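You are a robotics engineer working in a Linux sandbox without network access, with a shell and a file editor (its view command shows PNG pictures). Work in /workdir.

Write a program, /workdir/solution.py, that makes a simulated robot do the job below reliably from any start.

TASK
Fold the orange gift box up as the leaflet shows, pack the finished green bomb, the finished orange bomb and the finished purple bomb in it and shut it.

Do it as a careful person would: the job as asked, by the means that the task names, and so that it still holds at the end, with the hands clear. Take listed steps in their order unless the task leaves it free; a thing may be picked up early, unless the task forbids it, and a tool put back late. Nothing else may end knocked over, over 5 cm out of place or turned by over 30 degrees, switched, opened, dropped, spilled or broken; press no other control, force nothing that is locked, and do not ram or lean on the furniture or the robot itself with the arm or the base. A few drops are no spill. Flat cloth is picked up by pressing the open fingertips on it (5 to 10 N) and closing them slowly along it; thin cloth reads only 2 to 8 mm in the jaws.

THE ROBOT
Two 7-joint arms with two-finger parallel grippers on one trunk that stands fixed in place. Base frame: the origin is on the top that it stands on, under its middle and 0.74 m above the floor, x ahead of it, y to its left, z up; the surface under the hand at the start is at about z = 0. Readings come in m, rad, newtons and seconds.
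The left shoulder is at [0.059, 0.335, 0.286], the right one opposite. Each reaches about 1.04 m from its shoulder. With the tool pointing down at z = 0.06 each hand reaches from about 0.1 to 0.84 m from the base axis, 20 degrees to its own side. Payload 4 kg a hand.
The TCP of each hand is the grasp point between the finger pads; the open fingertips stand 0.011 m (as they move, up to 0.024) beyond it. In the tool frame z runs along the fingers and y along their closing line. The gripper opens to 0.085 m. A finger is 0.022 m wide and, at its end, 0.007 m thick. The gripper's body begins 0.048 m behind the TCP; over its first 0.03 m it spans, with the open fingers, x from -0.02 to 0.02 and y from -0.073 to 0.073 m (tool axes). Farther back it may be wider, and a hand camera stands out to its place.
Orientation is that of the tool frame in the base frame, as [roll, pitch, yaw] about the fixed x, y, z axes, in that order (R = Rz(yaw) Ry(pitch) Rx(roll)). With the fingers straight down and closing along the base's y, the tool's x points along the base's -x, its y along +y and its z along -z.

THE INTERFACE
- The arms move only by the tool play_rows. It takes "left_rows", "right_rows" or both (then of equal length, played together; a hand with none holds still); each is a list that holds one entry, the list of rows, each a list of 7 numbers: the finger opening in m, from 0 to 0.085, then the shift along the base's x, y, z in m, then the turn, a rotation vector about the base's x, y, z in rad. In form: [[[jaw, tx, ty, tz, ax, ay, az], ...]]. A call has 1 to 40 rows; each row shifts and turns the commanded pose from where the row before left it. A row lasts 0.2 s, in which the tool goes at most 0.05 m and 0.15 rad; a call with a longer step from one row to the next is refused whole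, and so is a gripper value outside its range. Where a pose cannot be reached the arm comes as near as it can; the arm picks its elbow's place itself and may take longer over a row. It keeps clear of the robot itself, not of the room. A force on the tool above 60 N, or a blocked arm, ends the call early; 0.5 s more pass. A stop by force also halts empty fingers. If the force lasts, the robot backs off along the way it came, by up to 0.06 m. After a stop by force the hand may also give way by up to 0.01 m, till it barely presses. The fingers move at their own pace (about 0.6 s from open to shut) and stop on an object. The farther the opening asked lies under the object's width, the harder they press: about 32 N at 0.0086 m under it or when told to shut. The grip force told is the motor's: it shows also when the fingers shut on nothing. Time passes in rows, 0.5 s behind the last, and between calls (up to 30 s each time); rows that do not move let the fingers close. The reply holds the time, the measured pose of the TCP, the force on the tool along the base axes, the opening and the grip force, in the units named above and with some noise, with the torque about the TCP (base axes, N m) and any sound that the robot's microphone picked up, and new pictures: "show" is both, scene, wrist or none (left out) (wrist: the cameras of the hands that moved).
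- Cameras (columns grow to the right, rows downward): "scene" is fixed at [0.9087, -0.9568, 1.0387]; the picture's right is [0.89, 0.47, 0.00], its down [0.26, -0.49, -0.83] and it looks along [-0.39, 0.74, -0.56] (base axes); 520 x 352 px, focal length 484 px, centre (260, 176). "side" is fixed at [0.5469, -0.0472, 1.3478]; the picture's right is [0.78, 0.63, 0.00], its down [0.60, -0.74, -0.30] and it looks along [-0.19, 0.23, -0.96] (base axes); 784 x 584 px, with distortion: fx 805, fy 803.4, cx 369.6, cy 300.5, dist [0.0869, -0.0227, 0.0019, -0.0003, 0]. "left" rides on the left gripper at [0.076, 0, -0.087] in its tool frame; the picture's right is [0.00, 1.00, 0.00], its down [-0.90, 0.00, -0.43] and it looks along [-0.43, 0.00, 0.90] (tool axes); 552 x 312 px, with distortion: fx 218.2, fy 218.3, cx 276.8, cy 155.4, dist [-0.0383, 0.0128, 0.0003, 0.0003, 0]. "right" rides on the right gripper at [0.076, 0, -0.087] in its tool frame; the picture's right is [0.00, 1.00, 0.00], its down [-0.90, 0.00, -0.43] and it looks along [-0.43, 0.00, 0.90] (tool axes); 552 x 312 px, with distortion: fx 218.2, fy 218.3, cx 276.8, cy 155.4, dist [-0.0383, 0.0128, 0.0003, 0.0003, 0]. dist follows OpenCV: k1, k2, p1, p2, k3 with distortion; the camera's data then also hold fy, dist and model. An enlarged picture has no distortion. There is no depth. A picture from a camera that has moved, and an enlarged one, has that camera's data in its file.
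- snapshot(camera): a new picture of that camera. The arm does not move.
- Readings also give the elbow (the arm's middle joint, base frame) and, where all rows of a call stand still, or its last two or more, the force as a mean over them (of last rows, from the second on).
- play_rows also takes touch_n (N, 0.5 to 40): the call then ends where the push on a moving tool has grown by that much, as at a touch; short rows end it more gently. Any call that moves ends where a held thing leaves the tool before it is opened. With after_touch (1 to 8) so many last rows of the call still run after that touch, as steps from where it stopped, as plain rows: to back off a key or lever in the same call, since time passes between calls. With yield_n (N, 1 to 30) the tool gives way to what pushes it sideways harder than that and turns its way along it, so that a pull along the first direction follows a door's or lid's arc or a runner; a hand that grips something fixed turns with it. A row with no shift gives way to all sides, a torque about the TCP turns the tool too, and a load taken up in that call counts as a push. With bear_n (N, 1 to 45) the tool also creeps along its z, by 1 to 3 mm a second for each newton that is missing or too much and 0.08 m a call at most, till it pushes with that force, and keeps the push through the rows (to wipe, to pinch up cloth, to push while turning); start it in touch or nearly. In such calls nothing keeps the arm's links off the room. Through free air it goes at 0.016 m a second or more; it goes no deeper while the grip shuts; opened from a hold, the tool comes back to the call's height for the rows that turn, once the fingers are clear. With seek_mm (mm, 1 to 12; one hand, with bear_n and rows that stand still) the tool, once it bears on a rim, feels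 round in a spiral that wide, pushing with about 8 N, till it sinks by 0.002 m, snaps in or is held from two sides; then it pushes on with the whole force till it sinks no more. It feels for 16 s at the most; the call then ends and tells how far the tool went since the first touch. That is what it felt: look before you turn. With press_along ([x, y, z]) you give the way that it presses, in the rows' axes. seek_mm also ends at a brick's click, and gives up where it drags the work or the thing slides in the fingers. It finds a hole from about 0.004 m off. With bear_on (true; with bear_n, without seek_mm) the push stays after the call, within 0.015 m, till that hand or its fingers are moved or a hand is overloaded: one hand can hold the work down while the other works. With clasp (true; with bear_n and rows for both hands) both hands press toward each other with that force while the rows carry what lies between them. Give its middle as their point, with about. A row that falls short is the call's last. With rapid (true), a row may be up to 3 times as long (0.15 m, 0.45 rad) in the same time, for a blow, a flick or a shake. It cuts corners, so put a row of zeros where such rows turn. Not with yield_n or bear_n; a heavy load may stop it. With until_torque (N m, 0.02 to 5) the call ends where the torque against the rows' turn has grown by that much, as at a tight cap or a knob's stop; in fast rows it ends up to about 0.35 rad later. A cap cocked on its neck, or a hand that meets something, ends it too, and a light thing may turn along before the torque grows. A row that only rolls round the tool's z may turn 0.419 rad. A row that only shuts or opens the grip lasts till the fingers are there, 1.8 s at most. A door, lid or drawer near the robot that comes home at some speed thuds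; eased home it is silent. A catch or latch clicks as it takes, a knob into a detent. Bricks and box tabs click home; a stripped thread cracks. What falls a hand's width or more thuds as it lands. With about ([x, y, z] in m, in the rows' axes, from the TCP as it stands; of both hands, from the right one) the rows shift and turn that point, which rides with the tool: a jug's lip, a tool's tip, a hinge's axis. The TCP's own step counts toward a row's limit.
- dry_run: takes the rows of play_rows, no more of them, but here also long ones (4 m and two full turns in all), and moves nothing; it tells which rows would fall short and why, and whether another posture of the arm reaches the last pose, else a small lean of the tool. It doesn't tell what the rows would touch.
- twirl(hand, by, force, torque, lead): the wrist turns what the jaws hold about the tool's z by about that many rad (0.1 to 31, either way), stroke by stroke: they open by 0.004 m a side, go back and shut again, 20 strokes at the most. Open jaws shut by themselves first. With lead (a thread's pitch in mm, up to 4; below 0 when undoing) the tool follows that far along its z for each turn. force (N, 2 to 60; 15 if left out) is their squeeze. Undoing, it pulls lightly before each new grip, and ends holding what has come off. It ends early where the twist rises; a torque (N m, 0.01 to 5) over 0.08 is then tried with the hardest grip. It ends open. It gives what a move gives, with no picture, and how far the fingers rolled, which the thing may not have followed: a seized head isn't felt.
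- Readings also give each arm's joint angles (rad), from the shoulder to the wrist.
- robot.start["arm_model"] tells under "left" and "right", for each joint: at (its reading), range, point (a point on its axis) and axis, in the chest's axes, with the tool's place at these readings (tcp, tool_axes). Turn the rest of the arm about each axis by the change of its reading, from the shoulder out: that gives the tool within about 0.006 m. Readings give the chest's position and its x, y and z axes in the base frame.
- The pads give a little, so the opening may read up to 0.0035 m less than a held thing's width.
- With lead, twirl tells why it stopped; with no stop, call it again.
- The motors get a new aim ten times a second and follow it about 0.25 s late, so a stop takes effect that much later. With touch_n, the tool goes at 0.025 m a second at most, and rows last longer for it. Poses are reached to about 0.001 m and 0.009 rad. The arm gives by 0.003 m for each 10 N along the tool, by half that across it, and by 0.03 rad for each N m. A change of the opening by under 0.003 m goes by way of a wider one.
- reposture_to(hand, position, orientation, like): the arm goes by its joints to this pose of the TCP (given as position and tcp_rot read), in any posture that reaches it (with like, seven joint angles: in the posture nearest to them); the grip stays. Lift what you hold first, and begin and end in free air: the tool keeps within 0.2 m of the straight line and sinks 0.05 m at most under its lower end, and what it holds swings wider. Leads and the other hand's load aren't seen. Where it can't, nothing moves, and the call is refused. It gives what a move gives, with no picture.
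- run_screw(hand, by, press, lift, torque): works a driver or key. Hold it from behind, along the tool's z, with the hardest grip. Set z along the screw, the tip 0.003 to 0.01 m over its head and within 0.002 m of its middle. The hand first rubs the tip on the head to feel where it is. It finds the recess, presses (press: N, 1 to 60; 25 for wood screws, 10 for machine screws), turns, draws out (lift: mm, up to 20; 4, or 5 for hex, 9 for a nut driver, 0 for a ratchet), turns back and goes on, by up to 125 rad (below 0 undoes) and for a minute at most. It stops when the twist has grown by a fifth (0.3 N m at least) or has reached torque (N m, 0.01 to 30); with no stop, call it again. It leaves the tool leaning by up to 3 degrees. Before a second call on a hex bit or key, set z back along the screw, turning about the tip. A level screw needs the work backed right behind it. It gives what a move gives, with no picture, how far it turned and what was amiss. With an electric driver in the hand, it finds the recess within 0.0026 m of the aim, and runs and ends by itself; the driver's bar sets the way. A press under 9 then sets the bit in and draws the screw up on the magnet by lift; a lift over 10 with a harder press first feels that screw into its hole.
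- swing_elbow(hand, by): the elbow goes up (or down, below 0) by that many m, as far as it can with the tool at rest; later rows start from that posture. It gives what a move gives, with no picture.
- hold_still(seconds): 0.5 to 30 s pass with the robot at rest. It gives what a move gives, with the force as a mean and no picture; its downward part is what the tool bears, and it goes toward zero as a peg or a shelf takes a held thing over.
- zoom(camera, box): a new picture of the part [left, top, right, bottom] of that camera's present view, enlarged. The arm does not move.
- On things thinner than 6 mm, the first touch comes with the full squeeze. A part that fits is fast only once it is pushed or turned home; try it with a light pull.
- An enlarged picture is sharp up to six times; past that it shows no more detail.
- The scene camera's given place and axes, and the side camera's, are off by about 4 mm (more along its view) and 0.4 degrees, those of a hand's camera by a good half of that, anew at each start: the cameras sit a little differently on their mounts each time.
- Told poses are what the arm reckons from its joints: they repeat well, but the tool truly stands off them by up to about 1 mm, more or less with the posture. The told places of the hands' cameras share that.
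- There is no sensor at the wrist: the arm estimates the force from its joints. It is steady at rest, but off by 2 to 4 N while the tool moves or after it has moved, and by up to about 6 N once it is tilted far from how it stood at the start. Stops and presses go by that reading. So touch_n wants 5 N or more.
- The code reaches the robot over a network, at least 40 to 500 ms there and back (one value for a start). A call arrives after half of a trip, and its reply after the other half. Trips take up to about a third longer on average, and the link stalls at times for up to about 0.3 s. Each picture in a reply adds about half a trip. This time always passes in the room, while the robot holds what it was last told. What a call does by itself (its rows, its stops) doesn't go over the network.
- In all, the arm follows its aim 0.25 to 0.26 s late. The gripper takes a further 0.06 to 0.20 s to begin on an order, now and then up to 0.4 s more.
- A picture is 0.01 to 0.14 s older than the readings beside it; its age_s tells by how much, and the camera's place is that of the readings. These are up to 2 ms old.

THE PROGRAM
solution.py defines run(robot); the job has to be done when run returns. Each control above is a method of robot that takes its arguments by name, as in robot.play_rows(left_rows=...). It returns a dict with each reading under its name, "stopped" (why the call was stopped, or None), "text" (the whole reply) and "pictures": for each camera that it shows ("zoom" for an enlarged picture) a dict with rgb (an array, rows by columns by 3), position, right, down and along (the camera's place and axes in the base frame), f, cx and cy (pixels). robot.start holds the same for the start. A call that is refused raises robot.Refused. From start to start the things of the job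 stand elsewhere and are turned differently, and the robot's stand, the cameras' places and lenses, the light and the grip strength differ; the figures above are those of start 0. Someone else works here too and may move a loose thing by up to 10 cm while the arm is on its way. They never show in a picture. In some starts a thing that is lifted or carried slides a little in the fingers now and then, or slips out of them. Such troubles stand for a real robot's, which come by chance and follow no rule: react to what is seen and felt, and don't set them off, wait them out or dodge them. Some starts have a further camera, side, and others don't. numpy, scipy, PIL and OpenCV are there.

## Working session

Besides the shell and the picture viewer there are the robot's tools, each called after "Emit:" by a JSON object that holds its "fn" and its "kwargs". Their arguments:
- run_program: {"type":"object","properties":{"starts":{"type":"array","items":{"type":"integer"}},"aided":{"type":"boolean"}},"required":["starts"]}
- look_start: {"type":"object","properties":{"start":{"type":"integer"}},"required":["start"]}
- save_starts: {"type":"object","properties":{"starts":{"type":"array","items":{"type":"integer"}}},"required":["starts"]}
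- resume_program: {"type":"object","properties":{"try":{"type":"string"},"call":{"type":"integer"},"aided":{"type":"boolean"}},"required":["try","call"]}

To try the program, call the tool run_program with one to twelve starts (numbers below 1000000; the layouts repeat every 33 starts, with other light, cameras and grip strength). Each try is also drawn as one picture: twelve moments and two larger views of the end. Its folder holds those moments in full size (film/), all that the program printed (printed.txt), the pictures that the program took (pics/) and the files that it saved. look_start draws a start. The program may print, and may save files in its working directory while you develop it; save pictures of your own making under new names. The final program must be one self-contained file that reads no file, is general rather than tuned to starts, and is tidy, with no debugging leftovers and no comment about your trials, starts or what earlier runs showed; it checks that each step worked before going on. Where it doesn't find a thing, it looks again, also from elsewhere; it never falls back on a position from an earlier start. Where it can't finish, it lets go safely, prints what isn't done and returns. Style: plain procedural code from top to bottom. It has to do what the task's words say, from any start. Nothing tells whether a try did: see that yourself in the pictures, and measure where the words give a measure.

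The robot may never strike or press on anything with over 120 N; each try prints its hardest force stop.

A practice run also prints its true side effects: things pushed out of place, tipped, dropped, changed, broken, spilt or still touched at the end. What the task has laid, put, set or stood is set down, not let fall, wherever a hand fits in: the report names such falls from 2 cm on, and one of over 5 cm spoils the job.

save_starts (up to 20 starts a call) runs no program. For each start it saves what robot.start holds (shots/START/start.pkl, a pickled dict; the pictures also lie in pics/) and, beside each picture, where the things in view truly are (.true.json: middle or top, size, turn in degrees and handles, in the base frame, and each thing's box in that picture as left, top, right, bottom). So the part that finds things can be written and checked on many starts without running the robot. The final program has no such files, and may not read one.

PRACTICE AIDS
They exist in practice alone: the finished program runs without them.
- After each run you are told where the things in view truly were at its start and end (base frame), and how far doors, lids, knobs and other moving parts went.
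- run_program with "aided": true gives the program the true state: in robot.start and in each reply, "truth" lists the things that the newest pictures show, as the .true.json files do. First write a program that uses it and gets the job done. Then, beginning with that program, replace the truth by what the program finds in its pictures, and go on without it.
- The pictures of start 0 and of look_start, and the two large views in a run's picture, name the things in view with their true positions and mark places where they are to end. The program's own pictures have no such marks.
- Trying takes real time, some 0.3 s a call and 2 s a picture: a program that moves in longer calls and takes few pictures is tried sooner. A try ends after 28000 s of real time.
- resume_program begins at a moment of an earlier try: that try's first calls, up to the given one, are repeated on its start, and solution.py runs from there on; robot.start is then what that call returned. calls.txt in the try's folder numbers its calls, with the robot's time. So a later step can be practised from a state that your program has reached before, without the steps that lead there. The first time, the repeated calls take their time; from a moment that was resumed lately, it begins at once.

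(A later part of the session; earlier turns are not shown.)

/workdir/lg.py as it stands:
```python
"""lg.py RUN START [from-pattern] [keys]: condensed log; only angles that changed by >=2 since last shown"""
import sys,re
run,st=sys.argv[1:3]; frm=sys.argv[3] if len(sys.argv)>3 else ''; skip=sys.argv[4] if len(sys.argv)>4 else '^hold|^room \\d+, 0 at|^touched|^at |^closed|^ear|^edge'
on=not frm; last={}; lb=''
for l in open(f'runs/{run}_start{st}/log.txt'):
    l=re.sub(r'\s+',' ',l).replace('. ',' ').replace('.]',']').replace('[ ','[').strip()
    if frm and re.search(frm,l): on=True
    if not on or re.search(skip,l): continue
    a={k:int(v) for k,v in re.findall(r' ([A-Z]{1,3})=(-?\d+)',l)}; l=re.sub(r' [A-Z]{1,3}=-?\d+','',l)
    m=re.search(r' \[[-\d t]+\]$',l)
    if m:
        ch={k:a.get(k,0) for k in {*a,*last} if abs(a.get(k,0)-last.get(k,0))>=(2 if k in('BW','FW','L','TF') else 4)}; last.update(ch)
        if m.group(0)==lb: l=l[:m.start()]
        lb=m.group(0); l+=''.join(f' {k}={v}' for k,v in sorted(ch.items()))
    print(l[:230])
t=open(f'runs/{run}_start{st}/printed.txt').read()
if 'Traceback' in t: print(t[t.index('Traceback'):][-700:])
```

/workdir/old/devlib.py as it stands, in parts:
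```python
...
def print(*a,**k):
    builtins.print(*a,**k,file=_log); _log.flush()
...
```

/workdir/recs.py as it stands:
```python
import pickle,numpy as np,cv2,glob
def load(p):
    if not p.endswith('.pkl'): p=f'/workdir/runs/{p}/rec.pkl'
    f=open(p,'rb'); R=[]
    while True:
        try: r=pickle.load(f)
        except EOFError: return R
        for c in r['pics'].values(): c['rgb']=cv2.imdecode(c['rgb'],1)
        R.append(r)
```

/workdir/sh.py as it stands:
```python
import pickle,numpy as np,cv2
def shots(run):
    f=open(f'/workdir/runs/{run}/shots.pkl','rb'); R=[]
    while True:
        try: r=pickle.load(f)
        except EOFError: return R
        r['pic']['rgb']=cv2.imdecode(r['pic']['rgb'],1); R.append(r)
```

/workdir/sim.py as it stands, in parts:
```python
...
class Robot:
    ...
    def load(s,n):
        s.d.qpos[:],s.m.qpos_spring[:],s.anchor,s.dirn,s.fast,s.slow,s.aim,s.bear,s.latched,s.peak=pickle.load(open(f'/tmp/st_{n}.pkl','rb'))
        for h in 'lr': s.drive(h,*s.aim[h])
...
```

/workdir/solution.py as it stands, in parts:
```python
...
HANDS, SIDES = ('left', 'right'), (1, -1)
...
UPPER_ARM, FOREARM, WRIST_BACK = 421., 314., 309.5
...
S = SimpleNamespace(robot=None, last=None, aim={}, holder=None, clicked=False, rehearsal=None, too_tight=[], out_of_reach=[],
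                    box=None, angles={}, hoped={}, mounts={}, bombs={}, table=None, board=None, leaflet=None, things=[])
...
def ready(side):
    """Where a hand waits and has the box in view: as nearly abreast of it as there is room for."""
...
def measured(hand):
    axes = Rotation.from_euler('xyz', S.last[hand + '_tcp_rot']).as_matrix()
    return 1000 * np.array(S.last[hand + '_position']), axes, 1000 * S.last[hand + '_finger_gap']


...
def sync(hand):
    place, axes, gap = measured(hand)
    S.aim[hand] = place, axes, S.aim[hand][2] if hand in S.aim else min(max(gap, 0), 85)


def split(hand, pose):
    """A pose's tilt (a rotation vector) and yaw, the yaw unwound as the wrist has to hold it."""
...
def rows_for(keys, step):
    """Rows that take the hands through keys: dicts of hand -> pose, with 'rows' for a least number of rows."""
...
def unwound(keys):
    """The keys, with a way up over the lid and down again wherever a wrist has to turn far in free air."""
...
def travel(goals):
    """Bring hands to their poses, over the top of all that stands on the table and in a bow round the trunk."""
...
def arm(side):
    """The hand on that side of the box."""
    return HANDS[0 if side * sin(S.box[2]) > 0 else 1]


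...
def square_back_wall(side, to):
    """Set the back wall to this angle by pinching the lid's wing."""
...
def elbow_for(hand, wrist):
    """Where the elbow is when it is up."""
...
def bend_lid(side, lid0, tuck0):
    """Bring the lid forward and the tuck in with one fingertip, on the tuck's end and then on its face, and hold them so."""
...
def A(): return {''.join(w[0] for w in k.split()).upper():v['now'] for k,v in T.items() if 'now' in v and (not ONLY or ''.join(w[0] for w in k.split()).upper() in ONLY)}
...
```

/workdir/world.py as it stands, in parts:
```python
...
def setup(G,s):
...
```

View /workdir/v/a.png

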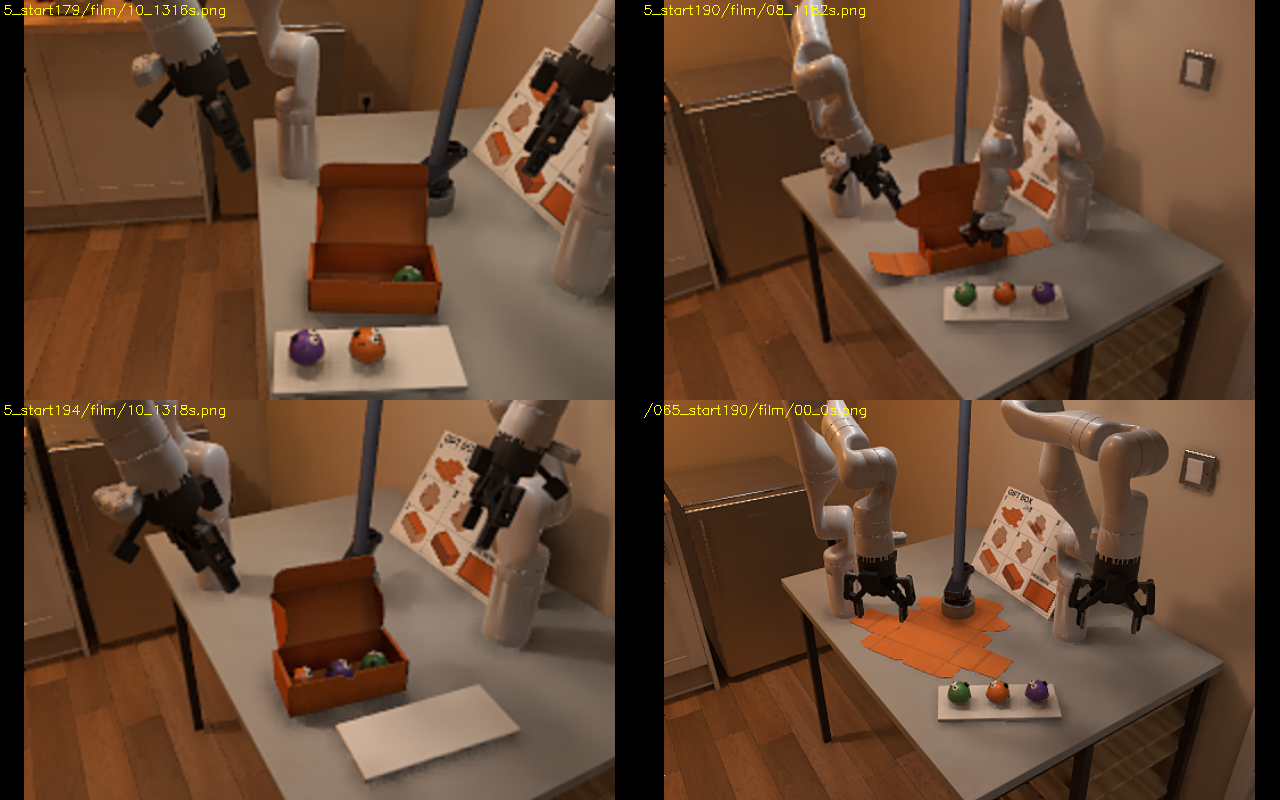

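```bash
cd /workdir; grep -l "arm was blocked" runs/0[56]*/log.txt; grep -h "STOP.*blocked" runs/0[56]*/log.txt | sed 's/.*row [0-9]* //' | sort | uniq -c; grep -h "elbow" runs/06[145]*/log.txt | cut -c1-120 | head -20; python3 - <<'E'
import pickle
s=pickle.load(open('/workdir/shots/14/start.pkl','rb'))
import pprint; m=s['arm_model']['left']; pprint.pprint(m,width=200)
E
cat mock2.py; cat mock.py | head -90
```

```text
runs/061_start127/log.txt
runs/062_start101/log.txt
runs/065_start179/log.txt
runs/065_start190/log.txt
runs/065_start194/log.txt
      1 (left hand): the arm was blocked (forearm on something outside); the commanded pose is now the measured one 
      7 (left hand): the arm was blocked (upper arm on something outside); the commanded pose is now the measured one 
      1 (left hand): the arm was blocked; the commanded pose is now the measured one 
  elbow [ 72.6 100.8 -26. ] [10.7 17.7  0.2] clock: 259.8
  elbow [30.6 61.6 -7.8] [15.4 31.3 -1.6] clock: 252.0
  elbow [ 24.  -45.2  -4.4] [ 24.  -45.2  -4.4] clock: 248.1
  elbow [  9.7 121.4 -23.5] [-1.5  1.2  0.4] clock: 617.5
  elbow [-99.4  49.9 -28.8] [-37.5  16.8  -3. ] clock: 1815.5
  elbow [63.8 44.1 -9.7] [44.9 33.2 -2.6] clock: 200.5
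  elbow [36.2 59.8 -7.8] [21.2 34.7 -3. ] clock: 240.8
  elbow [ 70.6 115.6 -31.1] [33.6 56.5 -6.9] clock: 242.0
  elbow [-16.6 112.8 -21.5] [-10.8  65.8  -6.3] clock: 232.3
  elbow [-11.2  69.2  -7.9] [-7.3 34.5 -1. ] clock: 275.4
{'at': [-0.77737, 0.34016, -1.3919, 1.6448, 0.33772, 1.44164, 2.49303],
 'axis': [[0.0, 0.0, -1.0], [-0.7014, 0.7128, 0.0], [0.2378, 0.234, 0.9427], [0.5364, 0.7775, -0.3283], [0.79, -0.5994, -0.1289], [0.6045, 0.7966, 0.0003], [0.0002, 0.0003, -1.0]],
 'point': [[0.06, 0.33, -0.1283], [0.0562, 0.3338, 0.0], [0.1018, 0.3876, 0.1984], [0.1484, 0.4319, 0.3988], [0.3096, 0.302, 0.374], [0.3932, 0.2383, 0.3604], [0.3931, 0.2382, 0.1929]],
 'range': [[-3.05433, 3.05433], [-2.19911, 2.19911], [-3.05433, 3.05433], [0.03491, 2.53073], [-3.05433, 3.05433], [-2.04204, 2.04204], [-3.05433, 3.05433]],
 'slides': [False, False, False, False, False, False, False],
 'tcp': [0.3932, 0.2383, 0.0509],
 'tool_axes': [[-1.0, 0.0006, -0.0002], [0.0006, 1.0, 0.0003], [0.0002, 0.0003, -1.0]]}
"""kinematic test of the whole flow on true layouts with noisy pushes: mock2.py N..."""
import sys,time,world,glob
src=open('mock.py').read()
exec(open('solution.py').read())
exec(src[src.index('class Mock'):src.index('def dbg_look')])
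def dbg_look(*a): pass
rng=np.random.default_rng(int(__import__('os').environ.get('SEED',0))); OUT=[]; WORST={}; STAGE=['']
def log(*a): OUT.append(' '.join(' '.join(map(str,a)).split()))
def survey():
    keep=S.last,dict(S.aim); world.setup(globals(),N); S.last,S.aim=keep
    S.board=S.things[1][0]; S.leaflet=S.things[2][0] if len(S.things)>2 else disc(0,0,-1000); S.angles={}; S.hoped={}; note_things()
def follow(v,reach=0): S.angles={**S.angles,**S.hoped}; S.hoped={}; return True
def seek_bomb(v,c,near): return near,(0 if in_box(near) else .7)
def take_view(h): pass
_pb=push_blank
def push_blank(hand,axes,spot,normal,boxes):
    _pb(hand,axes,spot,normal,boxes); d=offset(boxes[-1],boxes[0]); L=apart(boxes[-1],boxes[0])
    S.box=boxes[0]+d*[*[1-abs(rng.normal(0,.1))]*2,1.05-abs(rng.normal(0,.2))]+rng.normal(0,1,3)*[1,1,.3]*(1+.04*L)
    c=card_room(S.box[None],card_points([S.angles]))[0]
    if c<-3: log('  TOUCH %.0f'%c)
_rows=Mock.play_rows
def rows(s,**k):
    if S.table is not None:
      for h in HANDS:
        p,ax=s.p[h][0].copy(),s.p[h][1]
        for r in (k.get(h+'_rows') or [[]])[0]:
            p=p+r[1:4]; ax=Rotation.from_rotvec(r[4:]).as_matrix()@ax
            m=reach_margin(h,1000*p,ax[:,2],ax[:,0]); b=hand_balls(1000*p,ax); c=clearance(*b.T,HAND_BALLS[:,3],[t for t in S.things if t[1]>100]+ROBOT_PARTS)
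            f=sys._getframe(1); names=[]
            while f: names.append(f.f_code.co_name); f=f.f_back
            who='<'.join([n for n in names if n not in('call','play','move','touch')][:2])
            for tag,v in(('reach',m),('hit',c)):
                if v<WORST.get((tag,who),(0,))[0]: WORST[tag,who]=round(float(v)),h[0],(1000*p).round()
    return _rows(s,**k)
Mock.play_rows=rows
for N in map(int,sys.argv[1:]):
    OUT.clear(); WORST.clear(); S.table=None; t=time.time(); print('==== layout',N,end=' '); run(Mock())
    s=''
    for l in OUT:
        if l.startswith('room'): s+='\n  '+l.replace('. ',' ').replace('.]',']')+' '
        elif l.startswith('pushed'): s+='p'+(l[9:].split(']')[0].replace('. ',' ')+']' if __import__('os').environ.get('V') else '')
        elif l.startswith('carried'): s+='c'
        elif l.startswith('=='): s+=' '+l.split()[1][:5]+'-'+l.split()[-2][:4]
        elif 'TOUCH' in l or 'FAILED' in l or l.startswith(("grip","back wall")): s+=' ('+l+')'
    print(s[1:]); print('  cpu %.0f clock %.0f'%(time.time()-t,S.last['clock']),*['\n  ! %s %s %s'%(*k,v) for k,v in WORST.items()],flush=True)
"""kinematic dry test of the flow: mock.py RUN (survey from recorded pictures, everything after it as hoped)"""
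import sys,pickle,time
from recs import load
exec(open('solution.py').read())
R=load(sys.argv[1])
class Mock:
    class Refused(Exception): pass
    def __init__(s):
        s.p={h:[np.array([.38,k*.33,.32]),pointing_down(0),.085] for h,k in zip(HANDS,(1,-1))}; s.t=0; s.n=0; s.ball={h:False for h in HANDS}; s.start=s.reply(); s.rec=None
    def reply(s,stopped=None):
        r=dict(stopped=stopped,text='click',clock=s.t)
        for h,(p,ax,g) in s.p.items():
            reach=1000*p-WRIST_BACK*ax[:,2]-SHOULDER[h]; L=np.linalg.norm(reach); out=reach/L; up=np.array([0,0,1])-out*out[2]; run=(UPPER_ARM**2-FOREARM**2+L*L)/2/L
            ball=.044<g<.0485
            r.update({h+'_position':p,h+'_tcp_rot':Rotation.from_matrix(ax).as_euler('xyz'),h+'_finger_gap':.05 if ball else g,h+'_grip_force':5*ball,h+'_contact_force':[0,0,0],
                      h+'_elbow':(SHOULDER[h]+run*out+up/np.linalg.norm(up)*np.sqrt(max(UPPER_ARM**2-run**2,0)))/1000})
        return r
    def play_rows(s,touch_n=None,left_rows=None,right_rows=None,**k):
        for h,rows in zip(HANDS,(left_rows,right_rows)):
            for r in (rows or [[]])[0]:
                assert np.linalg.norm(r[1:4])<=.05 and np.linalg.norm(r[4:])<=.15 and 0<=r[0]<=.085,r
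                s.p[h]=[s.p[h][0]+r[1:4],Rotation.from_rotvec(r[4:]).as_matrix()@s.p[h][1],r[0]]
        s.t+=.5+.2*len((left_rows or right_rows)[0]); return s.reply('changed by' if touch_n else None)
    def hold_still(s,seconds): s.t+=seconds; return s.reply()
    def reposture_to(s,hand,position,**k): s.p[hand][:2]=np.array(position),pointing_down(0); return s.reply()
    def snapshot(s,camera):
        s.n+=1; return {'pictures':{camera:R[min((s.n-1)//2,3)]['pics'][camera]}}
    def swing_elbow(s,**k): return s.reply()
    def zoom(s,**k): return {}
def dbg_look(*a): pass
def dbg_shot(*a): SHOTS.append(0)
_survey=survey
def survey():
    _survey()
    global follow,seek_bomb,take_view
    def follow(v,reach=0): S.angles={**S.angles,**S.hoped}; S.hoped={}; log('look',S.last['clock']); return True
    def seek_bomb(v,c,near): return near,(0 if in_box(near) else .7)
    def take_view(h): SHOTS.append(0)
t=time.time(); run(Mock()); print('cpu',time.time()-t,'clock',S.last['clock'],'pictures',len(SHOTS))
```

```bash
cd /workdir; cat > ikm.py <<'E'
import pickle,numpy as np,cv2
from scipy.spatial.transform import Rotation
AM=pickle.load(open('/workdir/shots/14/start.pkl','rb'))['arm_model']
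AM={h:{k:np.array(v) for k,v in m.items()} for h,m in AM.items()}
def fk(h,q):
    m=AM[h]; R=np.eye(3); t=np.array([0,0,.2859]); P=[]; A=[]
    for a,p,d in zip(m['axis'],m['point'],q-m['at']):
        aw,pw=R@a,R@p+t; P.append(pw); A.append(aw); B=cv2.Rodrigues(aw*d)[0]; R=B@R; t=B@(t-pw)+pw
    tcp=R@m['tcp']+t; P=np.array(P); A=np.array(A)
    return tcp,R@m['tool_axes'].T,np.c_[np.cross(A,tcp-P),A].T,P
def ik(h,q,p,ax,w=np.ones(7),k=0,home=None,it=3,kw=np.ones(7)):
    q=q.copy()
    for i in range(it):
        tcp,R,J,P=fk(h,q); e=np.r_[p-tcp,cv2.Rodrigues(ax@R.T)[0].ravel()]
        Jw=J*w; Ji=(w[:,None]*Jw.T)@np.linalg.inv(Jw@Jw.T+1e-5*np.eye(6)); dq=Ji@e
        if k and i==0: dq+=(np.eye(7)-Ji@J)@(k*kw*(home-q))
        q+=dq
    return q
E
cat > ikf.py <<'E'
import re,sys,glob
from sh import shots
from ikm import *
exec(open('solution.py').read().split('# ---- development only')[0])
np.set_printoptions(precision=0,suppress=True,linewidth=200)
def dbg_note(r): pass
cases=[]
for d in sorted(glob.glob('runs/065_*')):
    R=[]; f=open(d+'/shots.pkl','rb')
    while True:
        try: r=pickle.load(f); r['pic']=None; R.append(r)
        except EOFError: break
    for a,b in zip(R,R[1:]):
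        dt=b['last']['clock']-a['last']['clock']
        if 0.5<dt<9 and abs(a['last']['left_position'][2]-.39)<.003 and abs(a['last']['right_position'][2]-.39)<.003 and b['hand']=='left':
            S.last=a['last']; S.aim={}; [sync(h) for h in HANDS]; st=dict(S.aim); S.last=b['last']; goals={h:measured(h) for h in HANDS}
            if abs(goals['left'][0][2]-goals['right'][0][2])>5: continue
            rec=[]
            def play(keys,**k):
                rows,ends,_=rows_for(unwound(keys),40); rec.append(rows); S.aim.update(ends)
            travel(goals)
            for h in HANDS:
                p,ax=st[h][0]/1000,st[h][1]; path=[]
                for rows in rec:
                    for r in rows.get(h,[]): p=p+r[1:4]; ax=Rotation.from_rotvec(r[4:]).as_matrix()@ax; path.append((p,ax))
                cases.append((h,np.array(a['last'][h+'_joint angles']),path,np.array(b['last'][h+'_joint angles']),np.array(b['last'][h+'_elbow']),d))
pickle.dump(cases,open('ikcases.pkl','wb')); print(len(cases))
for c in cases[::14]:
    h,q,path,q1,el,d=c
    print(h[0],'q0',np.degrees(q),'fkerr',1000*(fk(h,q1)[0]-path[-1][0]),'n',len(path))
    for p,ax in path: q=ik(h,q,p,ax)
    print('   min-norm',np.degrees(q),'true',np.degrees(q1),'elbow',1000*fk(h,q)[3][3],1000*el,'up',elbow_for(h,1000*path[-1][0]-WRIST_BACK*path[-1][1][:,2]))
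E
python3 ikf.py
```

```text
312
l q0 [ 11.  16. -20.  74.   5.  92. -30.] fkerr [ 0. -0.  1.] n 9
   min-norm [ -4. -10.  -6. 100.  -1.  90. -62.] true [ -4. -10.  -6. 100.  -1.  90. -62.] elbow [-14. 330. 700.] [-14. 331. 700.] up [-13. 335. 701.]
l q0 [  7.   3.  -4.  88.   0.  89. -12.] fkerr [-0.  0.  1.] n 3
   min-norm [  9.  12.  -5.  77.   1.  91. -14.] true [  9.  12.  -5.  77.   1.  91. -14.] elbow [147. 322. 698.] [147. 322. 697.] up [145. 310. 698.]
l q0 [ 50.  26. -13.  59.   6.  96.  -1.] fkerr [ 0.  0. -0.] n 8
   min-norm [ 54.  27.  -1.  56.   0.  97. -55.] true [ 54.  27.  -1.  56.   1.  97. -55.] elbow [175. 178. 661.] [175. 178. 661.] up [169. 174. 661.]
l q0 [  3. -10.   7. 100.   1.  90.   4.] fkerr [ 0.  0. -0.] n 17
   min-norm [ 25.  29.  -8.  84. -17.  60. -85.] true [ 25.  29.  -7.  84. -17.  60. -85.] elbow [248. 249. 654.] [247. 247. 654.] up [236. 228. 655.]
l q0 [  68.   27.   14.   56.   -6.   98. -117.] fkerr [ 0. -0. -0.] n 16
   min-norm [ 56.  28. -10.  55.   5.  98.  -5.] true [ 56.  28. -11.  55.   5.  98.  -5.] elbow [173. 170. 658.] [174. 170. 658.] up [152. 159. 660.]
l q0 [ 32.  23.  -5.  63.   2.  95. -36.] fkerr [-0.  0.  0.] n 12
   min-norm [ 23.  17.   6. 104. -25.  55. -77.] true [ 23.  17.   6. 103. -25.  55. -77.] elbow [176. 288. 688.] [176. 288. 688.] up [177. 291. 688.]
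l q0 [-49.  -7. -74.  92.  -6.  90. -24.] fkerr [-0. -0.  0.] n 1
   min-norm [-47.  -8. -68.  93.  -8.  90. -21.] true [-47.  -8. -68.  93.  -8.  90. -21.] elbow [  8. 287. 701.] [  7. 287. 701.] up [ 38. 344. 706.]
l q0 [ 38.  16. -24.  74.   6.  91. -61.] fkerr [-1. -0.  0.] n 12
   min-norm [  28.    7.  -14.  117.  -18.   44. -102.] true [  29.    7.  -14.  117.  -18.   44. -102.] elbow [108. 310. 704.] [108. 310. 703.] up [ 97. 297. 704.]
l q0 [  3.  -1. -29.  92.  -1.  89. -31.] fkerr [ 0. -0.  0.] n 7
   min-norm [-14.  11. -13.  79.   3.  90.   1.] true [-13.  11. -13.  79.   3.  90.   1.] elbow [135. 354. 699.] [135. 353. 699.] up [136. 334. 700.]
l q0 [ 48.  23.  -5.  62.   2.  95. -52.] fkerr [0. 0. 0.] n 15
   min-norm [ 34.  21.   5.  98. -24.  54. -86.] true [ 34.  21.   5.  98. -24.  54. -86.] elbow [187. 250. 679.] [187. 251. 679.] up [190. 254. 679.]
l q0 [ 30.  23.  -9.  62.   3.  95. -38.] fkerr [-0. -0.  1.] n 12
   min-norm [ 20.  17.   2. 103. -23.  55. -80.] true [ 20.  17.   2. 103. -23.  55. -80.] elbow [178. 292. 688.] [178. 292. 688.] up [178. 289. 688.]
l q0 [  1.  -9.  15. 100.   2.  90.  13.] fkerr [ 0. -0.  0.] n 15
   min-norm [-16.  13.  31. 111. -21.  74. -14.] true [-16.  13.  30. 111. -20.  74. -15.] elbow [151. 362. 695.] [151. 363. 695.] up [128. 388. 697.]
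l q0 [133.  14. 151. 101.  -6.  91.  17.] fkerr [-0. -0. -0.] n 17
   min-norm [111.   1. 160. 125. -19.  67. -33.] true [ 99.   1. 148. 125. -19.  67. -32.] elbow [ 74. 317. 707.] [ 75. 316. 706.] up [ 61. 331. 707.]
l q0 [ 30.  19. -17.  69.   6.  93. -46.] fkerr [-0. -0. -0.] n 15
   min-norm [ 15.  19.  -5. 100. -21.  55. -79.] true [ 13.  19.  -7. 100. -20.  55. -80.] elbow [193. 301. 684.] [194. 304. 684.] up [188. 287. 685.]
l q0 [ 14. -10.  12. 100.   2.  90.  -2.] fkerr [-0. -0.  0.] n 5
   min-norm [ 22.  -2.  -1.  93.  -0.  89. -23.] true [ 21.  -2.  -2.  93.  -0.  89. -23.] elbow [ 47. 341. 706.] [ 47. 341. 706.] up [ 45. 336. 707.]
l q0 [ -4.   9. -19.  82.   3.  90. -15.] fkerr [-0.  0.  1.] n 1
   min-norm [ -4.   8. -19.  83.   3.  89. -15.] true [ -4.   8. -19.  83.   3.  89. -15.] elbow [117. 340. 703.] [117. 340. 703.] up [112. 319. 704.]
l q0 [ 30. -13.  34. 101.   7.  90.   4.] fkerr [0. 0. 1.] n 11
   min-norm [  9.  11.  58. 117. -21.  76.  -4.] true [  9.  11.  58. 117. -21.  76.  -5.] elbow [145. 325. 698.] [145. 325. 698.] up [105. 368. 703.]
l q0 [  49.   11.   -5.   79.    1.   90. -113.] fkerr [-0.  0.  0.] n 16
   min-norm [ 37.  12. -19.  79.   4.  90.   4.] true [ 37.  12. -20.  79.   4.  90.   4.] elbow [130. 284. 698.] [130. 285. 698.] up [108. 268. 700.]
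l q0 [ 54.  21.  -2.  65.   1.  94. -56.] fkerr [1. 0. 1.] n 15
   min-norm [ 42.  17.   9. 103. -25.  51. -90.] true [ 41.  17.   8. 103. -25.  51. -90.] elbow [157. 251. 688.] [158. 252. 688.] up [163. 259. 688.]
l q0 [ 28.  19. -40.  73.  12.  92.  -6.] fkerr [0. 1. 0.] n 8
   min-norm [ 35.  17. -28.  73.   8.  92. -62.] true [ 36.  17. -28.  74.   8.  92. -62.] elbow [160. 267. 690.] [159. 267. 690.] up [120. 244. 694.]
l q0 [  37.    6.  -13.   85.    2.   89. -110.] fkerr [-0.  0.  0.] n 16
   min-norm [ 29.   7. -22.  84.   3.  89.   9.] true [ 28.   7. -23.  84.   3.  89.   9.] elbow [108. 311. 704.] [108. 311. 703.] up [ 91. 296. 705.]
l q0 [ 41.  10.  -1.  81.  -0.  90. -43.] fkerr [ 0. -1.  0.] n 15
   min-norm [ 26.  12.  12. 110. -27.  55. -70.] true [ 25.  12.  11. 110. -26.  55. -70.] elbow [144. 295. 697.] [145. 296. 697.] up [148. 304. 697.]
l q0 [-22.   8. -51.  86.   7.  89. -29.] fkerr [0. 0. 0.] n 19
   min-norm [-48. -27. -26. 139. -34.  66. -69.] true [-49. -28. -27. 139. -34.  66. -68.] elbow [-77. 189. 658.] [-75. 185. 657.] up [-102.  338.  674.]
```

```bash
cd /workdir; cat > ikg.py <<'E'
import world
from sh import shots
from ikm import *
exec(open('solution.py').read().split('# ---- development only')[0])
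np.set_printoptions(precision=0,suppress=True,linewidth=200)
def dbg_note(r): pass
def dbg(*a): pass
def replay(run,i,lay,f,h='left'):
    R=shots(run); r=R[i]; world.setup(globals(),lay); S.last=r['last']; S.aim={}; [sync(h) for h in HANDS]; S.box=R[i+1]['box']; S.angles=r['angles']
    global play
    st=dict(S.aim); rec=[]
    def play(keys,step=40,**k):
        if S.rehearsal is not None: return
        rows,ends,_=rows_for(unwound(keys),step); rec.append(rows); S.aim.update(ends)
    f(); q=np.array(S.last[h+'_joint angles']); p,ax=st[h][0]/1000,st[h][1]
    for n,rows in enumerate(rec):
        for j,r in enumerate(rows.get(h,[])):
            p=p+r[1:4]; ax=Rotation.from_rotvec(r[4:]).as_matrix()@ax; q=ik(h,q,p,ax); P=1000*fk(h,q)[3]
            if j%3==1 and P[3][0]<0: print(n,j+1,'tcp',1000*p,'elbow',P[3],'wrist',P[5],'x-y %.0f'%(P[3][0]-P[3][1]),np.degrees(q))
print(179); replay('065_start179',112,14,lambda:travel({arm(s):ready(s) for s in SIDES}))
print(194); replay('065_start194',137,29,lambda:bend_lid(1,-27,42))
print(190); replay('065_start190',115,25,lambda:square_back_wall(1,88))
E
python3 ikg.py
```

```text
179
0 14 tcp [251. 231. 317.] elbow [-36. 504. 657.] wrist [200. 300. 614.] x-y -540 [-114.   28. -148.  123.   11.   66. -125.]
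0 17 tcp [237. 245. 300.] elbow [-80. 510. 640.] wrist [174. 331. 591.] x-y -590 [-124.   33. -151.  129.    8.   62. -138.]
1 2 tcp [237. 245. 240.] elbow [-64. 497. 652.] wrist [174. 331. 530.] x-y -560 [-122.   30. -144.  139.   10.   48. -135.]
194
0 2 tcp [237. 240. 246.] elbow [-82. 191. 657.] wrist [184. 312. 542.] x-y -273 [-46. -28. -28. 137. -32.  67. -64.]
0 5 tcp [235. 238. 255.] elbow [-88. 204. 659.] wrist [196. 293. 557.] x-y -292 [-42. -27. -31. 133. -27.  68. -59.]
0 8 tcp [234. 236. 265.] elbow [-88. 221. 664.] wrist [207. 273. 571.] x-y -309 [-38. -25. -34. 129. -23.  70. -53.]
0 11 tcp [233. 235. 274.] elbow [-82. 240. 672.] wrist [219. 253. 583.] x-y -322 [-35. -23. -37. 125. -18.  72. -47.]
0 14 tcp [231. 233. 284.] elbow [-70. 260. 680.] wrist [231. 233. 593.] x-y -330 [-31. -20. -40. 122. -13.  74. -40.]
4 20 tcp [237. 242. 240.] elbow [-34. 535. 642.] wrist [174. 327. 530.] x-y -569 [-110.   33. -141.  139.   17.   49. -148.]
190
0 23 tcp [142. 171. 153.] elbow [-15. 365. 699.] wrist [139. 238. 456.] x-y -380 [ 21. -11. -22. 151. -24.  33. 113.]
0 26 tcp [134. 181. 170.] elbow [-56. 393. 686.] wrist [123. 248. 472.] x-y -449 [ 26. -18. -17. 150. -21.  39. 131.]
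0 29 tcp [126. 190. 186.] elbow [-83. 431. 669.] wrist [107. 258. 488.] x-y -514 [ 33. -24. -12. 149. -16.  44. 146.]
0 32 tcp [119. 200. 203.] elbow [-95. 475. 649.] wrist [ 91. 268. 503.] x-y -570 [ 41. -30.  -9. 148. -11.  50. 159.]
0 35 tcp [111. 210. 219.] elbow [-91. 521. 629.] wrist [ 75. 278. 519.] x-y -612 [ 50. -35.  -7. 146.  -6.  55. 170.]
0 38 tcp [ 95. 187. 220.] elbow [-70. 517. 640.] wrist [ 48. 252. 519.] x-y -588 [ 54. -33. -17. 144.  -7.  53. 172.]
0 50 tcp [ 96. 144. 144.] elbow [ -2. 383. 699.] wrist [ 44. 207. 443.] x-y -385 [ 35. -10. -50. 152.   2.  22. 151.]
0 53 tcp [ 95. 145. 147.] elbow [ -7. 390. 697.] wrist [ 44. 207. 446.] x-y -396 [ 37. -12. -47. 152.  -0.  24. 153.]
0 56 tcp [ 95. 145. 147.] elbow [ -7. 390. 697.] wrist [ 44. 207. 446.] x-y -396 [ 37. -12. -47. 152.  -0.  24. 153.]
0 59 tcp [ 95. 145. 147.] elbow [ -7. 390. 697.] wrist [ 44. 207. 446.] x-y -396 [ 37. -12. -47. 152.  -0.  24. 153.]
0 62 tcp [ 95. 145. 147.] elbow [ -6. 389. 697.] wrist [ 44. 207. 446.] x-y -395 [ 37. -11. -48. 152.   0.  24. 153.]
0 65 tcp [ 95. 145. 147.] elbow [ -6. 389. 697.] wrist [ 44. 207. 445.] x-y -395 [ 37. -11. -48. 152.   0.  24. 153.]
0 68 tcp [ 88. 153. 184.] elbow [-41. 450. 676.] wrist [ 37. 215. 483.] x-y -491 [ 47. -21. -34. 147.  -7.  38. 162.]
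0 71 tcp [104. 219. 243.] elbow [-84. 558. 609.] wrist [ 62. 287. 542.] x-y -641 [ 57. -40.  -6. 142.  -3.  63. 177.]
0 74 tcp [107. 220. 300.] elbow [-101.  556.  602.] wrist [ 64. 289. 599.] x-y -658 [ 53. -41.  -5. 132.  -4.  74. 173.]
0 77 tcp [113. 224. 300.] elbow [-142.  526.  599.] wrist [ 71. 295. 598.] x-y -668 [ 43. -42.  -4. 132.  -6.  75. 161.]
0 80 tcp [119. 227. 300.] elbow [-175.  488.  598.] wrist [ 78. 300. 598.] x-y -662 [ 33. -42.  -3. 132.  -9.  76. 149.]
0 83 tcp [126. 230. 300.] elbow [-198.  443.  599.] wrist [ 85. 306. 597.] x-y -641 [ 22. -42.  -3. 132. -12.  77. 137.]
0 86 tcp [132. 234. 300.] elbow [-212.  394.  601.] wrist [ 92. 312. 597.] x-y -605 [ 12. -41.  -2. 132. -14.  78. 124.]
0 89 tcp [139. 237. 300.] elbow [-215.  344.  605.] wrist [ 99. 317. 596.] x-y -558 [  2. -41.  -3. 132. -16.  80. 111.]
0 92 tcp [145. 241. 300.] elbow [-207.  295.  609.] wrist [106. 323. 596.] x-y -502 [ -9. -40.  -3. 132. -18.  82.  97.]
0 95 tcp [151. 244. 300.] elbow [-191.  250.  614.] wrist [112. 329. 595.] x-y -441 [-19. -39.  -4. 132. -20.  84.  83.]
0 98 tcp [158. 247. 300.] elbow [-168.  209.  618.] wrist [119. 334. 594.] x-y -377 [-29. -38.  -6. 132. -22.  86.  69.]
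0 101 tcp [164. 251. 300.] elbow [-139.  173.  622.] wrist [126. 340. 594.] x-y -313 [-39. -37.  -8. 132. -23.  88.  54.]
0 104 tcp [171. 254. 300.] elbow [-106.  144.  625.] wrist [133. 346. 593.] x-y -250 [-50. -36. -11. 131. -24.  91.  38.]
0 107 tcp [177. 257. 300.] elbow [-70. 119. 626.] wrist [140. 351. 593.] x-y -189 [-60. -36. -14. 131. -25.  93.  22.]
0 110 tcp [184. 261. 300.] elbow [-30.  99. 626.] wrist [147. 357. 592.] x-y -129 [-70. -36. -17. 131. -26.  95.   6.]
```

```bash
cd /workdir; python3 lg.py 065 175 | cut -c1-260 | tail -48; echo; python3 lg.py 065 183 | cut -c1-260 | grep -B4 -A4 STOP | head -30
```

```text
back wall (175, 25, 0) 1 [1, 1]
#43 look 0.90 t=364 err[1.5 0.1 -0.2]/0
stood l [112 230 111] F[0 -1 1] g0 [356 -219 72] BW=75
held l [49 11 25] F[-0 5 7] g0 [357 -219 72] BW=154 L=2 LBE=-44 RBE=-44
#45 look 0.90 t=430 err[0.7 -0.4 0.4]/91/1 E++=-19/-23 E-+=-19/-23
== standing the back wall up [357 -221 70] BW=91 L=0 LBE=-23 RBE=-23 TF=-3
room -24, 26 at [312.5 -220 89.5]
#47 look 0.92 t=442 err[0.3 -0.4 0.5]
front wall (175, 25, 0) 1 1
#48 look 0.72 t=449 err[1.3 -1.7 0.5]
STOP a pose is out of reach left hand out of reach, approached as far as the arm can: row 12 (row 12: joint 4 at its end (1 is at the shoulder); short by 0.008 m and 0.035 rad)
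FAILED standing the front wall up: a pose is out of reach [357 -220 70]
STOP a pose is out of reach left hand out of reach, approached as far as the arm can: row 2 (row 2: joint 4 at its end (1 is at the shoulder); short by 0.015 m and 0.0 rad)
STOP a pose is out of reach left hand out of reach, approached as far as the arm can: row 2 (row 2: joint 4 at its end (1 is at the shoulder); short by 0.015 m and 0.0 rad)
STOP a pose is out of reach left hand out of reach, approached as far as the arm can: row 2 (row 2: joint 4 at its end (1 is at the shoulder); short by 0.015 m and 0.0 rad)
#50 look 0.93 t=484 err[-1 -1.7 0.6]/21 E+-=4/0 E--=0/0
== standing the front wall up [357 -221 70]
room -24, 26 at [312.5 -223 89.5]
#52 look 0.93 t=500 err[-0.3 -0.8 0.5]
front wall (175, 25, 0) 1 1
#53 look 0.53 t=507 err[-0.3 -0.8 0.5]
FAILED standing the front wall up: the box is not as expected
#55 look 0.92 t=534 err[-0.4 -1.2 0.5]
== standing the front wall up [356 -223 70]
room -25, 26 at [312.5 -223 89.5]
#57 look 0.93 t=545 err[0.3 -0.6 0.4]
front wall (175, 25, 0) 1 1
#58 look 0.63 t=552 err[1.3 -0.7 0.5]
STOP a pose is out of reach left hand out of reach, approached as far as the arm can: row 12 (row 12: joint 4 at its end (1 is at the shoulder); short by 0.01 m and 0.052 rad)
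FAILED standing the front wall up: a pose is out of reach
STOP a pose is out of reach left hand out of reach, approached as far as the arm can: row 2 (row 2: joint 4 at its end (1 is at the shoulder); short by 0.015 m and 0.0 rad)
STOP a pose is out of reach left hand out of reach, approached as far as the arm can: row 2 (row 2: joint 4 at its end (1 is at the shoulder); short by 0.015 m and 0.0 rad)
STOP a pose is out of reach left hand out of reach, approached as far as the arm can: row 2 (row 2: joint 4 at its end (1 is at the shoulder); short by 0.015 m and 0.0 rad)
#60 look 0.94 t=585 err[-0.5 -1.2 0.6]/21 E+-=3/0 E--=2/0
== standing the front wall up [355 -225 70]
room -25, 26 at [312.5 -226 89.5]
#62 look 0.92 t=597 err[0.2 -0.4 0.5]
front wall (175, 25, 0) 1 1
#63 look 0.66 t=604 err[1.1 -0.5 0.5]
STOP a pose is out of reach left hand out of reach, approached as far as the arm can: row 12 (row 12: joint 4 at its end (1 is at the shoulder); short by 0.01 m and 0.052 rad)
FAILED standing the front wall up: a pose is out of reach
STOP a pose is out of reach left hand out of reach, approached as far as the arm can: row 2 (row 2: joint 4 at its end (1 is at the shoulder); short by 0.015 m and 0.0 rad)
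STOP a pose is out of reach left hand out of reach, approached as far as the arm can: row 2 (row 2: joint 4 at its end (1 is at the shoulder); short by 0.015 m and 0.0 rad)
STOP a pose is out of reach left hand out of reach, approached as far as the arm can: row 2 (row 2: joint 4 at its end (1 is at the shoulder); short by 0.015 m and 0.0 rad)
#65 look 0.93 t=637 err[-0.9 -1.7 0.5]/21 E+-=6/0 E--=1/0
== standing the front wall up [355 -226 70]
end
clock 654.2 {'green': array([442., 330., 38]), 'orange': array([359., 294., 38]), 'purple': array([276., 258., 38])}

pushed to [348.1 353.7 67.1] r [-166 -85 131] F[1 -1 -1] g0 [352 341 63]
#24 look 0.95 t=274 err[-1.2 0.5 -0.4]
pushed to [338.2 354.1 70.3] l [227 -63 130] F[1 1 -1] g0 [340 354 69]
#26 look 0.95 t=298 err[-1.7 0.6 -0.3]
STOP a pose is out of reach right hand out of reach, approached as far as the arm can: row 4 (row 4: the arm would meet the other arm; short by 0.008 m and 0.0 rad)
STOP a pose is out of reach right hand out of reach, approached as far as the arm can: row 1 (row 1: the arm would meet the other arm; short by 0.035 m and 0.0 rad)
FAILED creasing the front wall: a pose is out of reach
#28 look 0.96 t=333 err[-1.7 1 -0.3]
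== creasing the front wall
room -47, 16 at [407.5 355 95 ]
--
#115 look 0.94 t=1371 err[-0.5 1 -0.4]
#117 look 0.90 t=1376 err[0.1 0.7 -0.8]
#118 look 0.99 t=1387 err[0.7 2.8 0.4]
bent r [-42 130 138] F[-1 5 2] g3 [301 199 94] BW=86 L=-51 TF=91
STOP stopped in row 2 (left hand): the held thing left the tool; the commanded pose is now the measured one
#120 look 0.91 t=1423 err[-0.4 0.9 -0.5]/91/-29/91
== creasing the tuck [301 200 94] BW=91 L=-29
room -51, 21 at [310 203 110.5]
carried to [310 203 110.5] l [-29 -51 200] F[2 -1 -0] g30 [310 202 111] TF=50
```

```bash
cd /workdir; python3 lg.py 065 165 'creasing the tuck' | cut -c1-200 | head -50; for s in 173 177 189; do echo == $s; python3 lg.py 065 $s 'grip purple' '^hold' | cut -c1-200 | head -22; done
```

```text
== creasing the tuck [376 138 90] BW=91 FW=90 L=-28 LBE=90 LFE=90 LIW=94 LLW=101 LOW=90 LWT=86 RBE=90 RFE=90 RIW=88 RLW=101 ROW=90 RWT=92 TF=90
room -1, 24 at [402.5 106 86.5]
carried to [402.5 106 86.5] l [31 -51 200] F[-2 4 0] g30 [403 107 87] TF=46
#82 look 0.94 t=859 err[0.1 -2.1 -0.5]
#84 look 0.94 t=865 err[-0.6 -0.7 -0.6]
grip green left 0 -4
#85 bomb green 0.72 [328 550 37.5] err [1 1 -0.5]
#86 bomb green 0.76 [327 550 37.5] err [0 1 -0.5]
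#87 look 0.97 t=901 err[-0.8 -2.9 -0.6]
down l [15 -3 23] F[-3 2 1] g52
#89 bomb green 0.39 [415 163 25.5] err [1 -2 -3.5]
== packing the green bomb
#91 look 0.95 t=930 err[-0.5 -0.6 -0.6]
grip orange left 0 -4
#92 bomb orange 0.78 [242 572 37.5] err [2 -2 -0.5]
#93 bomb orange 0.78 [241 573 37.5] err [1 -1 -0.5]
SOUND heard: thud
STOP stopped in row 23 (left hand): the held thing left the tool; the commanded pose is now the measured one
FAILED packing the orange bomb: the orange bomb slipped
#95 look 0.94 t=988 err[0.5 -2.2 -0.5]
== packing the orange bomb
#97 bomb orange 0.03 [141 -424 25.5] err [-249 -493 -3.5]
#99 bomb orange 0.61 [142 -442 25.5] err [-248 -511 -3.5]
lie (np.float64(0.0), np.float64(0.0))
grip orange left 20 96
#101 bomb orange -0.07 [139 -424 25.5] err [-243 -472 -3.5]
#103 bomb orange 0.61 [138 -437 25.5] err [-244 -485 -3.5]
lie (np.float64(0.0), np.float64(0.0))
== packing the orange bomb
#105 look 0.95 t=1031 err[-0.3 -0.9 -0.5]
grip purple left 0 -4
#106 bomb purple 0.74 [154 600 37.5] err [0 1 -0.5]
#107 bomb purple 0.76 [153 600 37.5] err [-1 1 -0.5]
#108 look 1.00 t=1068 err[-0.5 -1.3 -0.3]
down l [1 -3 23] F[-2 1 1] g51
#110 bomb purple 0.71 [405 105 25.5] err [-2 -1 -3.5]
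== packing the purple bomb
#112 look 0.96 t=1086 err[-0.3 -0.9 -0.5]
upright r [50 -3 164] F[-0 -1 2] g0 L=6 TF=94
bent r [49 -43 100] F[-2 -5 2] g0 [398 106 86] L=51 TF=114
#114 look 0.99 t=1125 err[-1 -0.3 -0.6]/91/27/68
== bending the lid forward [400 106 86] L=27 TF=68
#116 look 1.00 t=1129 err[-0.7 -0.6 -0.6]
shut -1 0
stopper l [64 62 43] F[-5 4 2] g0
entry r [33 9 111] F[-2 -2 2] g85 [397 105 84] L=45 TF=114
inside r [34 -11 83] F[-4 -4 0] g56 [396 106 84] L=64
stopper l [65 65 43] F[-3 9 3] g0
lid pressed r [35 -12 88] F[-1 -1 11] g54 [397 106 85] L=60
handed over r [37 -20 82] F[-0 4 4] g74 [403 108 85] FW=87 L=62 TF=106
== 173
grip purple right 0 -9 [388 -216 81] BW=91 FW=91 L=-26 LBE=90 LFE=90 LIW=91 LLW=101 LOW=90 LWT=88 RBE=90 RFE=90 RIW=92 RLW=100 ROW=90 RWT=87 TF=47
#101 bomb purple 0.72 [231 205 37.5] err [1 3 -0.5]
#102 bomb purple 0.72 [230 204 37.5] err [0 2 -0.5]
closed 0.1 at 53.4 r [387 222 33] F[-1 -1 -0] g54
closed 0.0 at 52.3 r [387 222 33] F[-1 -1 0] g52
closed 0.2 at 51.2 r [388 223 33] F[-2 -0 -0] g52
STOP stopped in row 3 (right hand): the held thing left the tool; the commanded pose is now the measured one
closed 42.2 at 50.2 r [388 221 33] F[-1 0 -0] g52
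STOP stopped in row 3 (right hand): the held thing left the tool; the commanded pose is now the measured one
FAILED packing the purple bomb: the purple bomb was not picked up
#104 look 0.87 t=1035 err[0.4 0.9 0 ]
== packing the purple bomb
#106 bomb purple 0.71 [230 204 37.5] err [-2 1 -0.5]
#108 bomb purple 0.90 [231 204 37.5] err [-1 1 -0.5]
lie (np.float64(0.0), np.float64(0.0))
#110 look 0.95 t=1048 err[-0.9 1.5 -0.1]
grip purple right 0 -9
#111 bomb purple 0.72 [232 204 37.5] err [0 1 -0.5]
#112 bomb purple 0.74 [232 201 37.5] err [0 -2 -0.5]
closed 0.1 at 53.4 r [386 219 34] F[-1 -1 -1] g54
closed 0.2 at 52.3 r [386 219 33] F[-2 -1 -0] g53
closed 1.1 at 51.3 r [386 219 33] F[-1 -1 -0] g52
== 177
grip purple right 20 -66 [403 -107 94] BW=91 FW=90 L=-27 LBE=90 LFE=90 LIW=88 LLW=101 LOW=90 LWT=91 RBE=90 RFE=90 RIW=93 RLW=100 ROW=90 RWT=86 TF=48
#111 bomb purple 0.76 [263 309 37.5] err [-1 -1 -0.5]
#112 bomb purple 0.76 [265 310 37.5] err [1 0 -0.5]
closed 0.0 at 53.4 r [425 111 33] F[1 -0 -1] g54
closed 0.0 at 52.3 r [425 111 33] F[1 -0 -2] g53
closed 0.3 at 51.2 r [425 111 33] F[1 -1 -1] g52
closed 6.1 at 50.2 r [425 111 33] F[0 -0 -1] g52
SOUND heard: thud
STOP stopped in row 6 (right hand): the held thing left the tool; the commanded pose is now the measured one
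FAILED packing the purple bomb: the purple bomb was not picked up
STOP stopped in row 1 (right hand): the held thing left the tool; the commanded pose is now the measured one
#114 look 0.95 t=1238 err[-0.4 0.5 -0.2]
== packing the purple bomb
#116 bomb purple 0.39 [131 17 25.5] err [-4 -3 -2.5]
#118 bomb purple 0.88 [135 18 25.5] err [0 -2 -2.5]
lie (np.float64(62.0), np.float64(130.0))
#120 look 0.96 t=1255 err[-0.8 0.1 -0.4]
#122 bomb purple 0.52 [133 19 25.5] err [-2 -1 -2.5]
#124 bomb purple 0.88 [135 17 25.5] err [0 -3 -2.5]
lie (np.float64(62.0), np.float64(130.0))
stand left 130.0 5 55.0 10.42621983083913 240 8.50724791234336 [160 0 31] BW=0 FW=0 L=0 LBE=0 LFE=0 LIW=0 LLW=0 LOW=0 LWT=0 RBE=0 RFE=0 RIW=0 RLW=0 ROW=0 RWT=0 TF=0
closed 0.0 at 55.9 l [142 259 11] F[-0 1 2] g57 [403 -107 94] BW=91 FW=90 L=-27 LBE=90 LFE=90 LIW=88 LLW=101 LOW=90 LWT=91 RBE=90 RFE=90 RIW=93 RLW=100 ROW=90 RWT=86 TF=48
== 189
grip purple right 0 3 [408 -106 93] BW=91 FW=90 L=-28 LBE=90 LFE=90 LIW=89 LLW=101 LOW=90 LWT=90 RBE=90 RFE=90 RIW=93 RLW=100 ROW=90 RWT=87 TF=47
#117 bomb purple 0.76 [213 189 37.5] err [1 -1 -0.5]
#118 bomb purple 0.76 [213 189 37.5] err [1 -1 -0.5]
closed 3.4 at 53.4 r [306 177 35] F[-2 -1 0] g60
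closed 0.0 at 53.0 r [306 177 33] F[-1 -0 1] g54
closed 0.1 at 51.9 r [306 177 33] F[-1 -0 1] g52
closed 0.0 at 50.8 r [306 177 33] F[-0 0 1] g52
closed 0.9 at 49.7 r [306 177 33] F[-1 -0 2] g50
closed 5.9 at 48.8 r [306 177 33] F[-1 -0 2] g50
STOP stopped in row 6 (right hand): the held thing left the tool; the commanded pose is now the measured one
FAILED packing the purple bomb: the purple bomb was not picked up
#120 look 0.97 t=1142 err[0.1 -0.4 0.6]
== packing the purple bomb
#122 bomb purple 0.29 [275 60 25.5] err [2 -2 2.5]
#124 bomb purple 0.76 [275 61 25.5] err [2 -1 2.5]
lie (np.float64(110.0), np.float64(140.0))
room 9, 25 at [407.5 -128 90.5]
carried to [407.5 -128 90.5] l [29 -51 199] F[-2 -0 -1] g30 [407 -128 90]
#126 look 0.95 t=1174 err[1 -0.2 0.5]
#128 look 0.97 t=1180 err[-0.4 -0.1 0.3]
#130 bomb purple 0.24 [270 62 25.5] err [-3 0 2.5]
#132 bomb purple 0.77 [274 60 25.5] err [1 -2 2.5]
```

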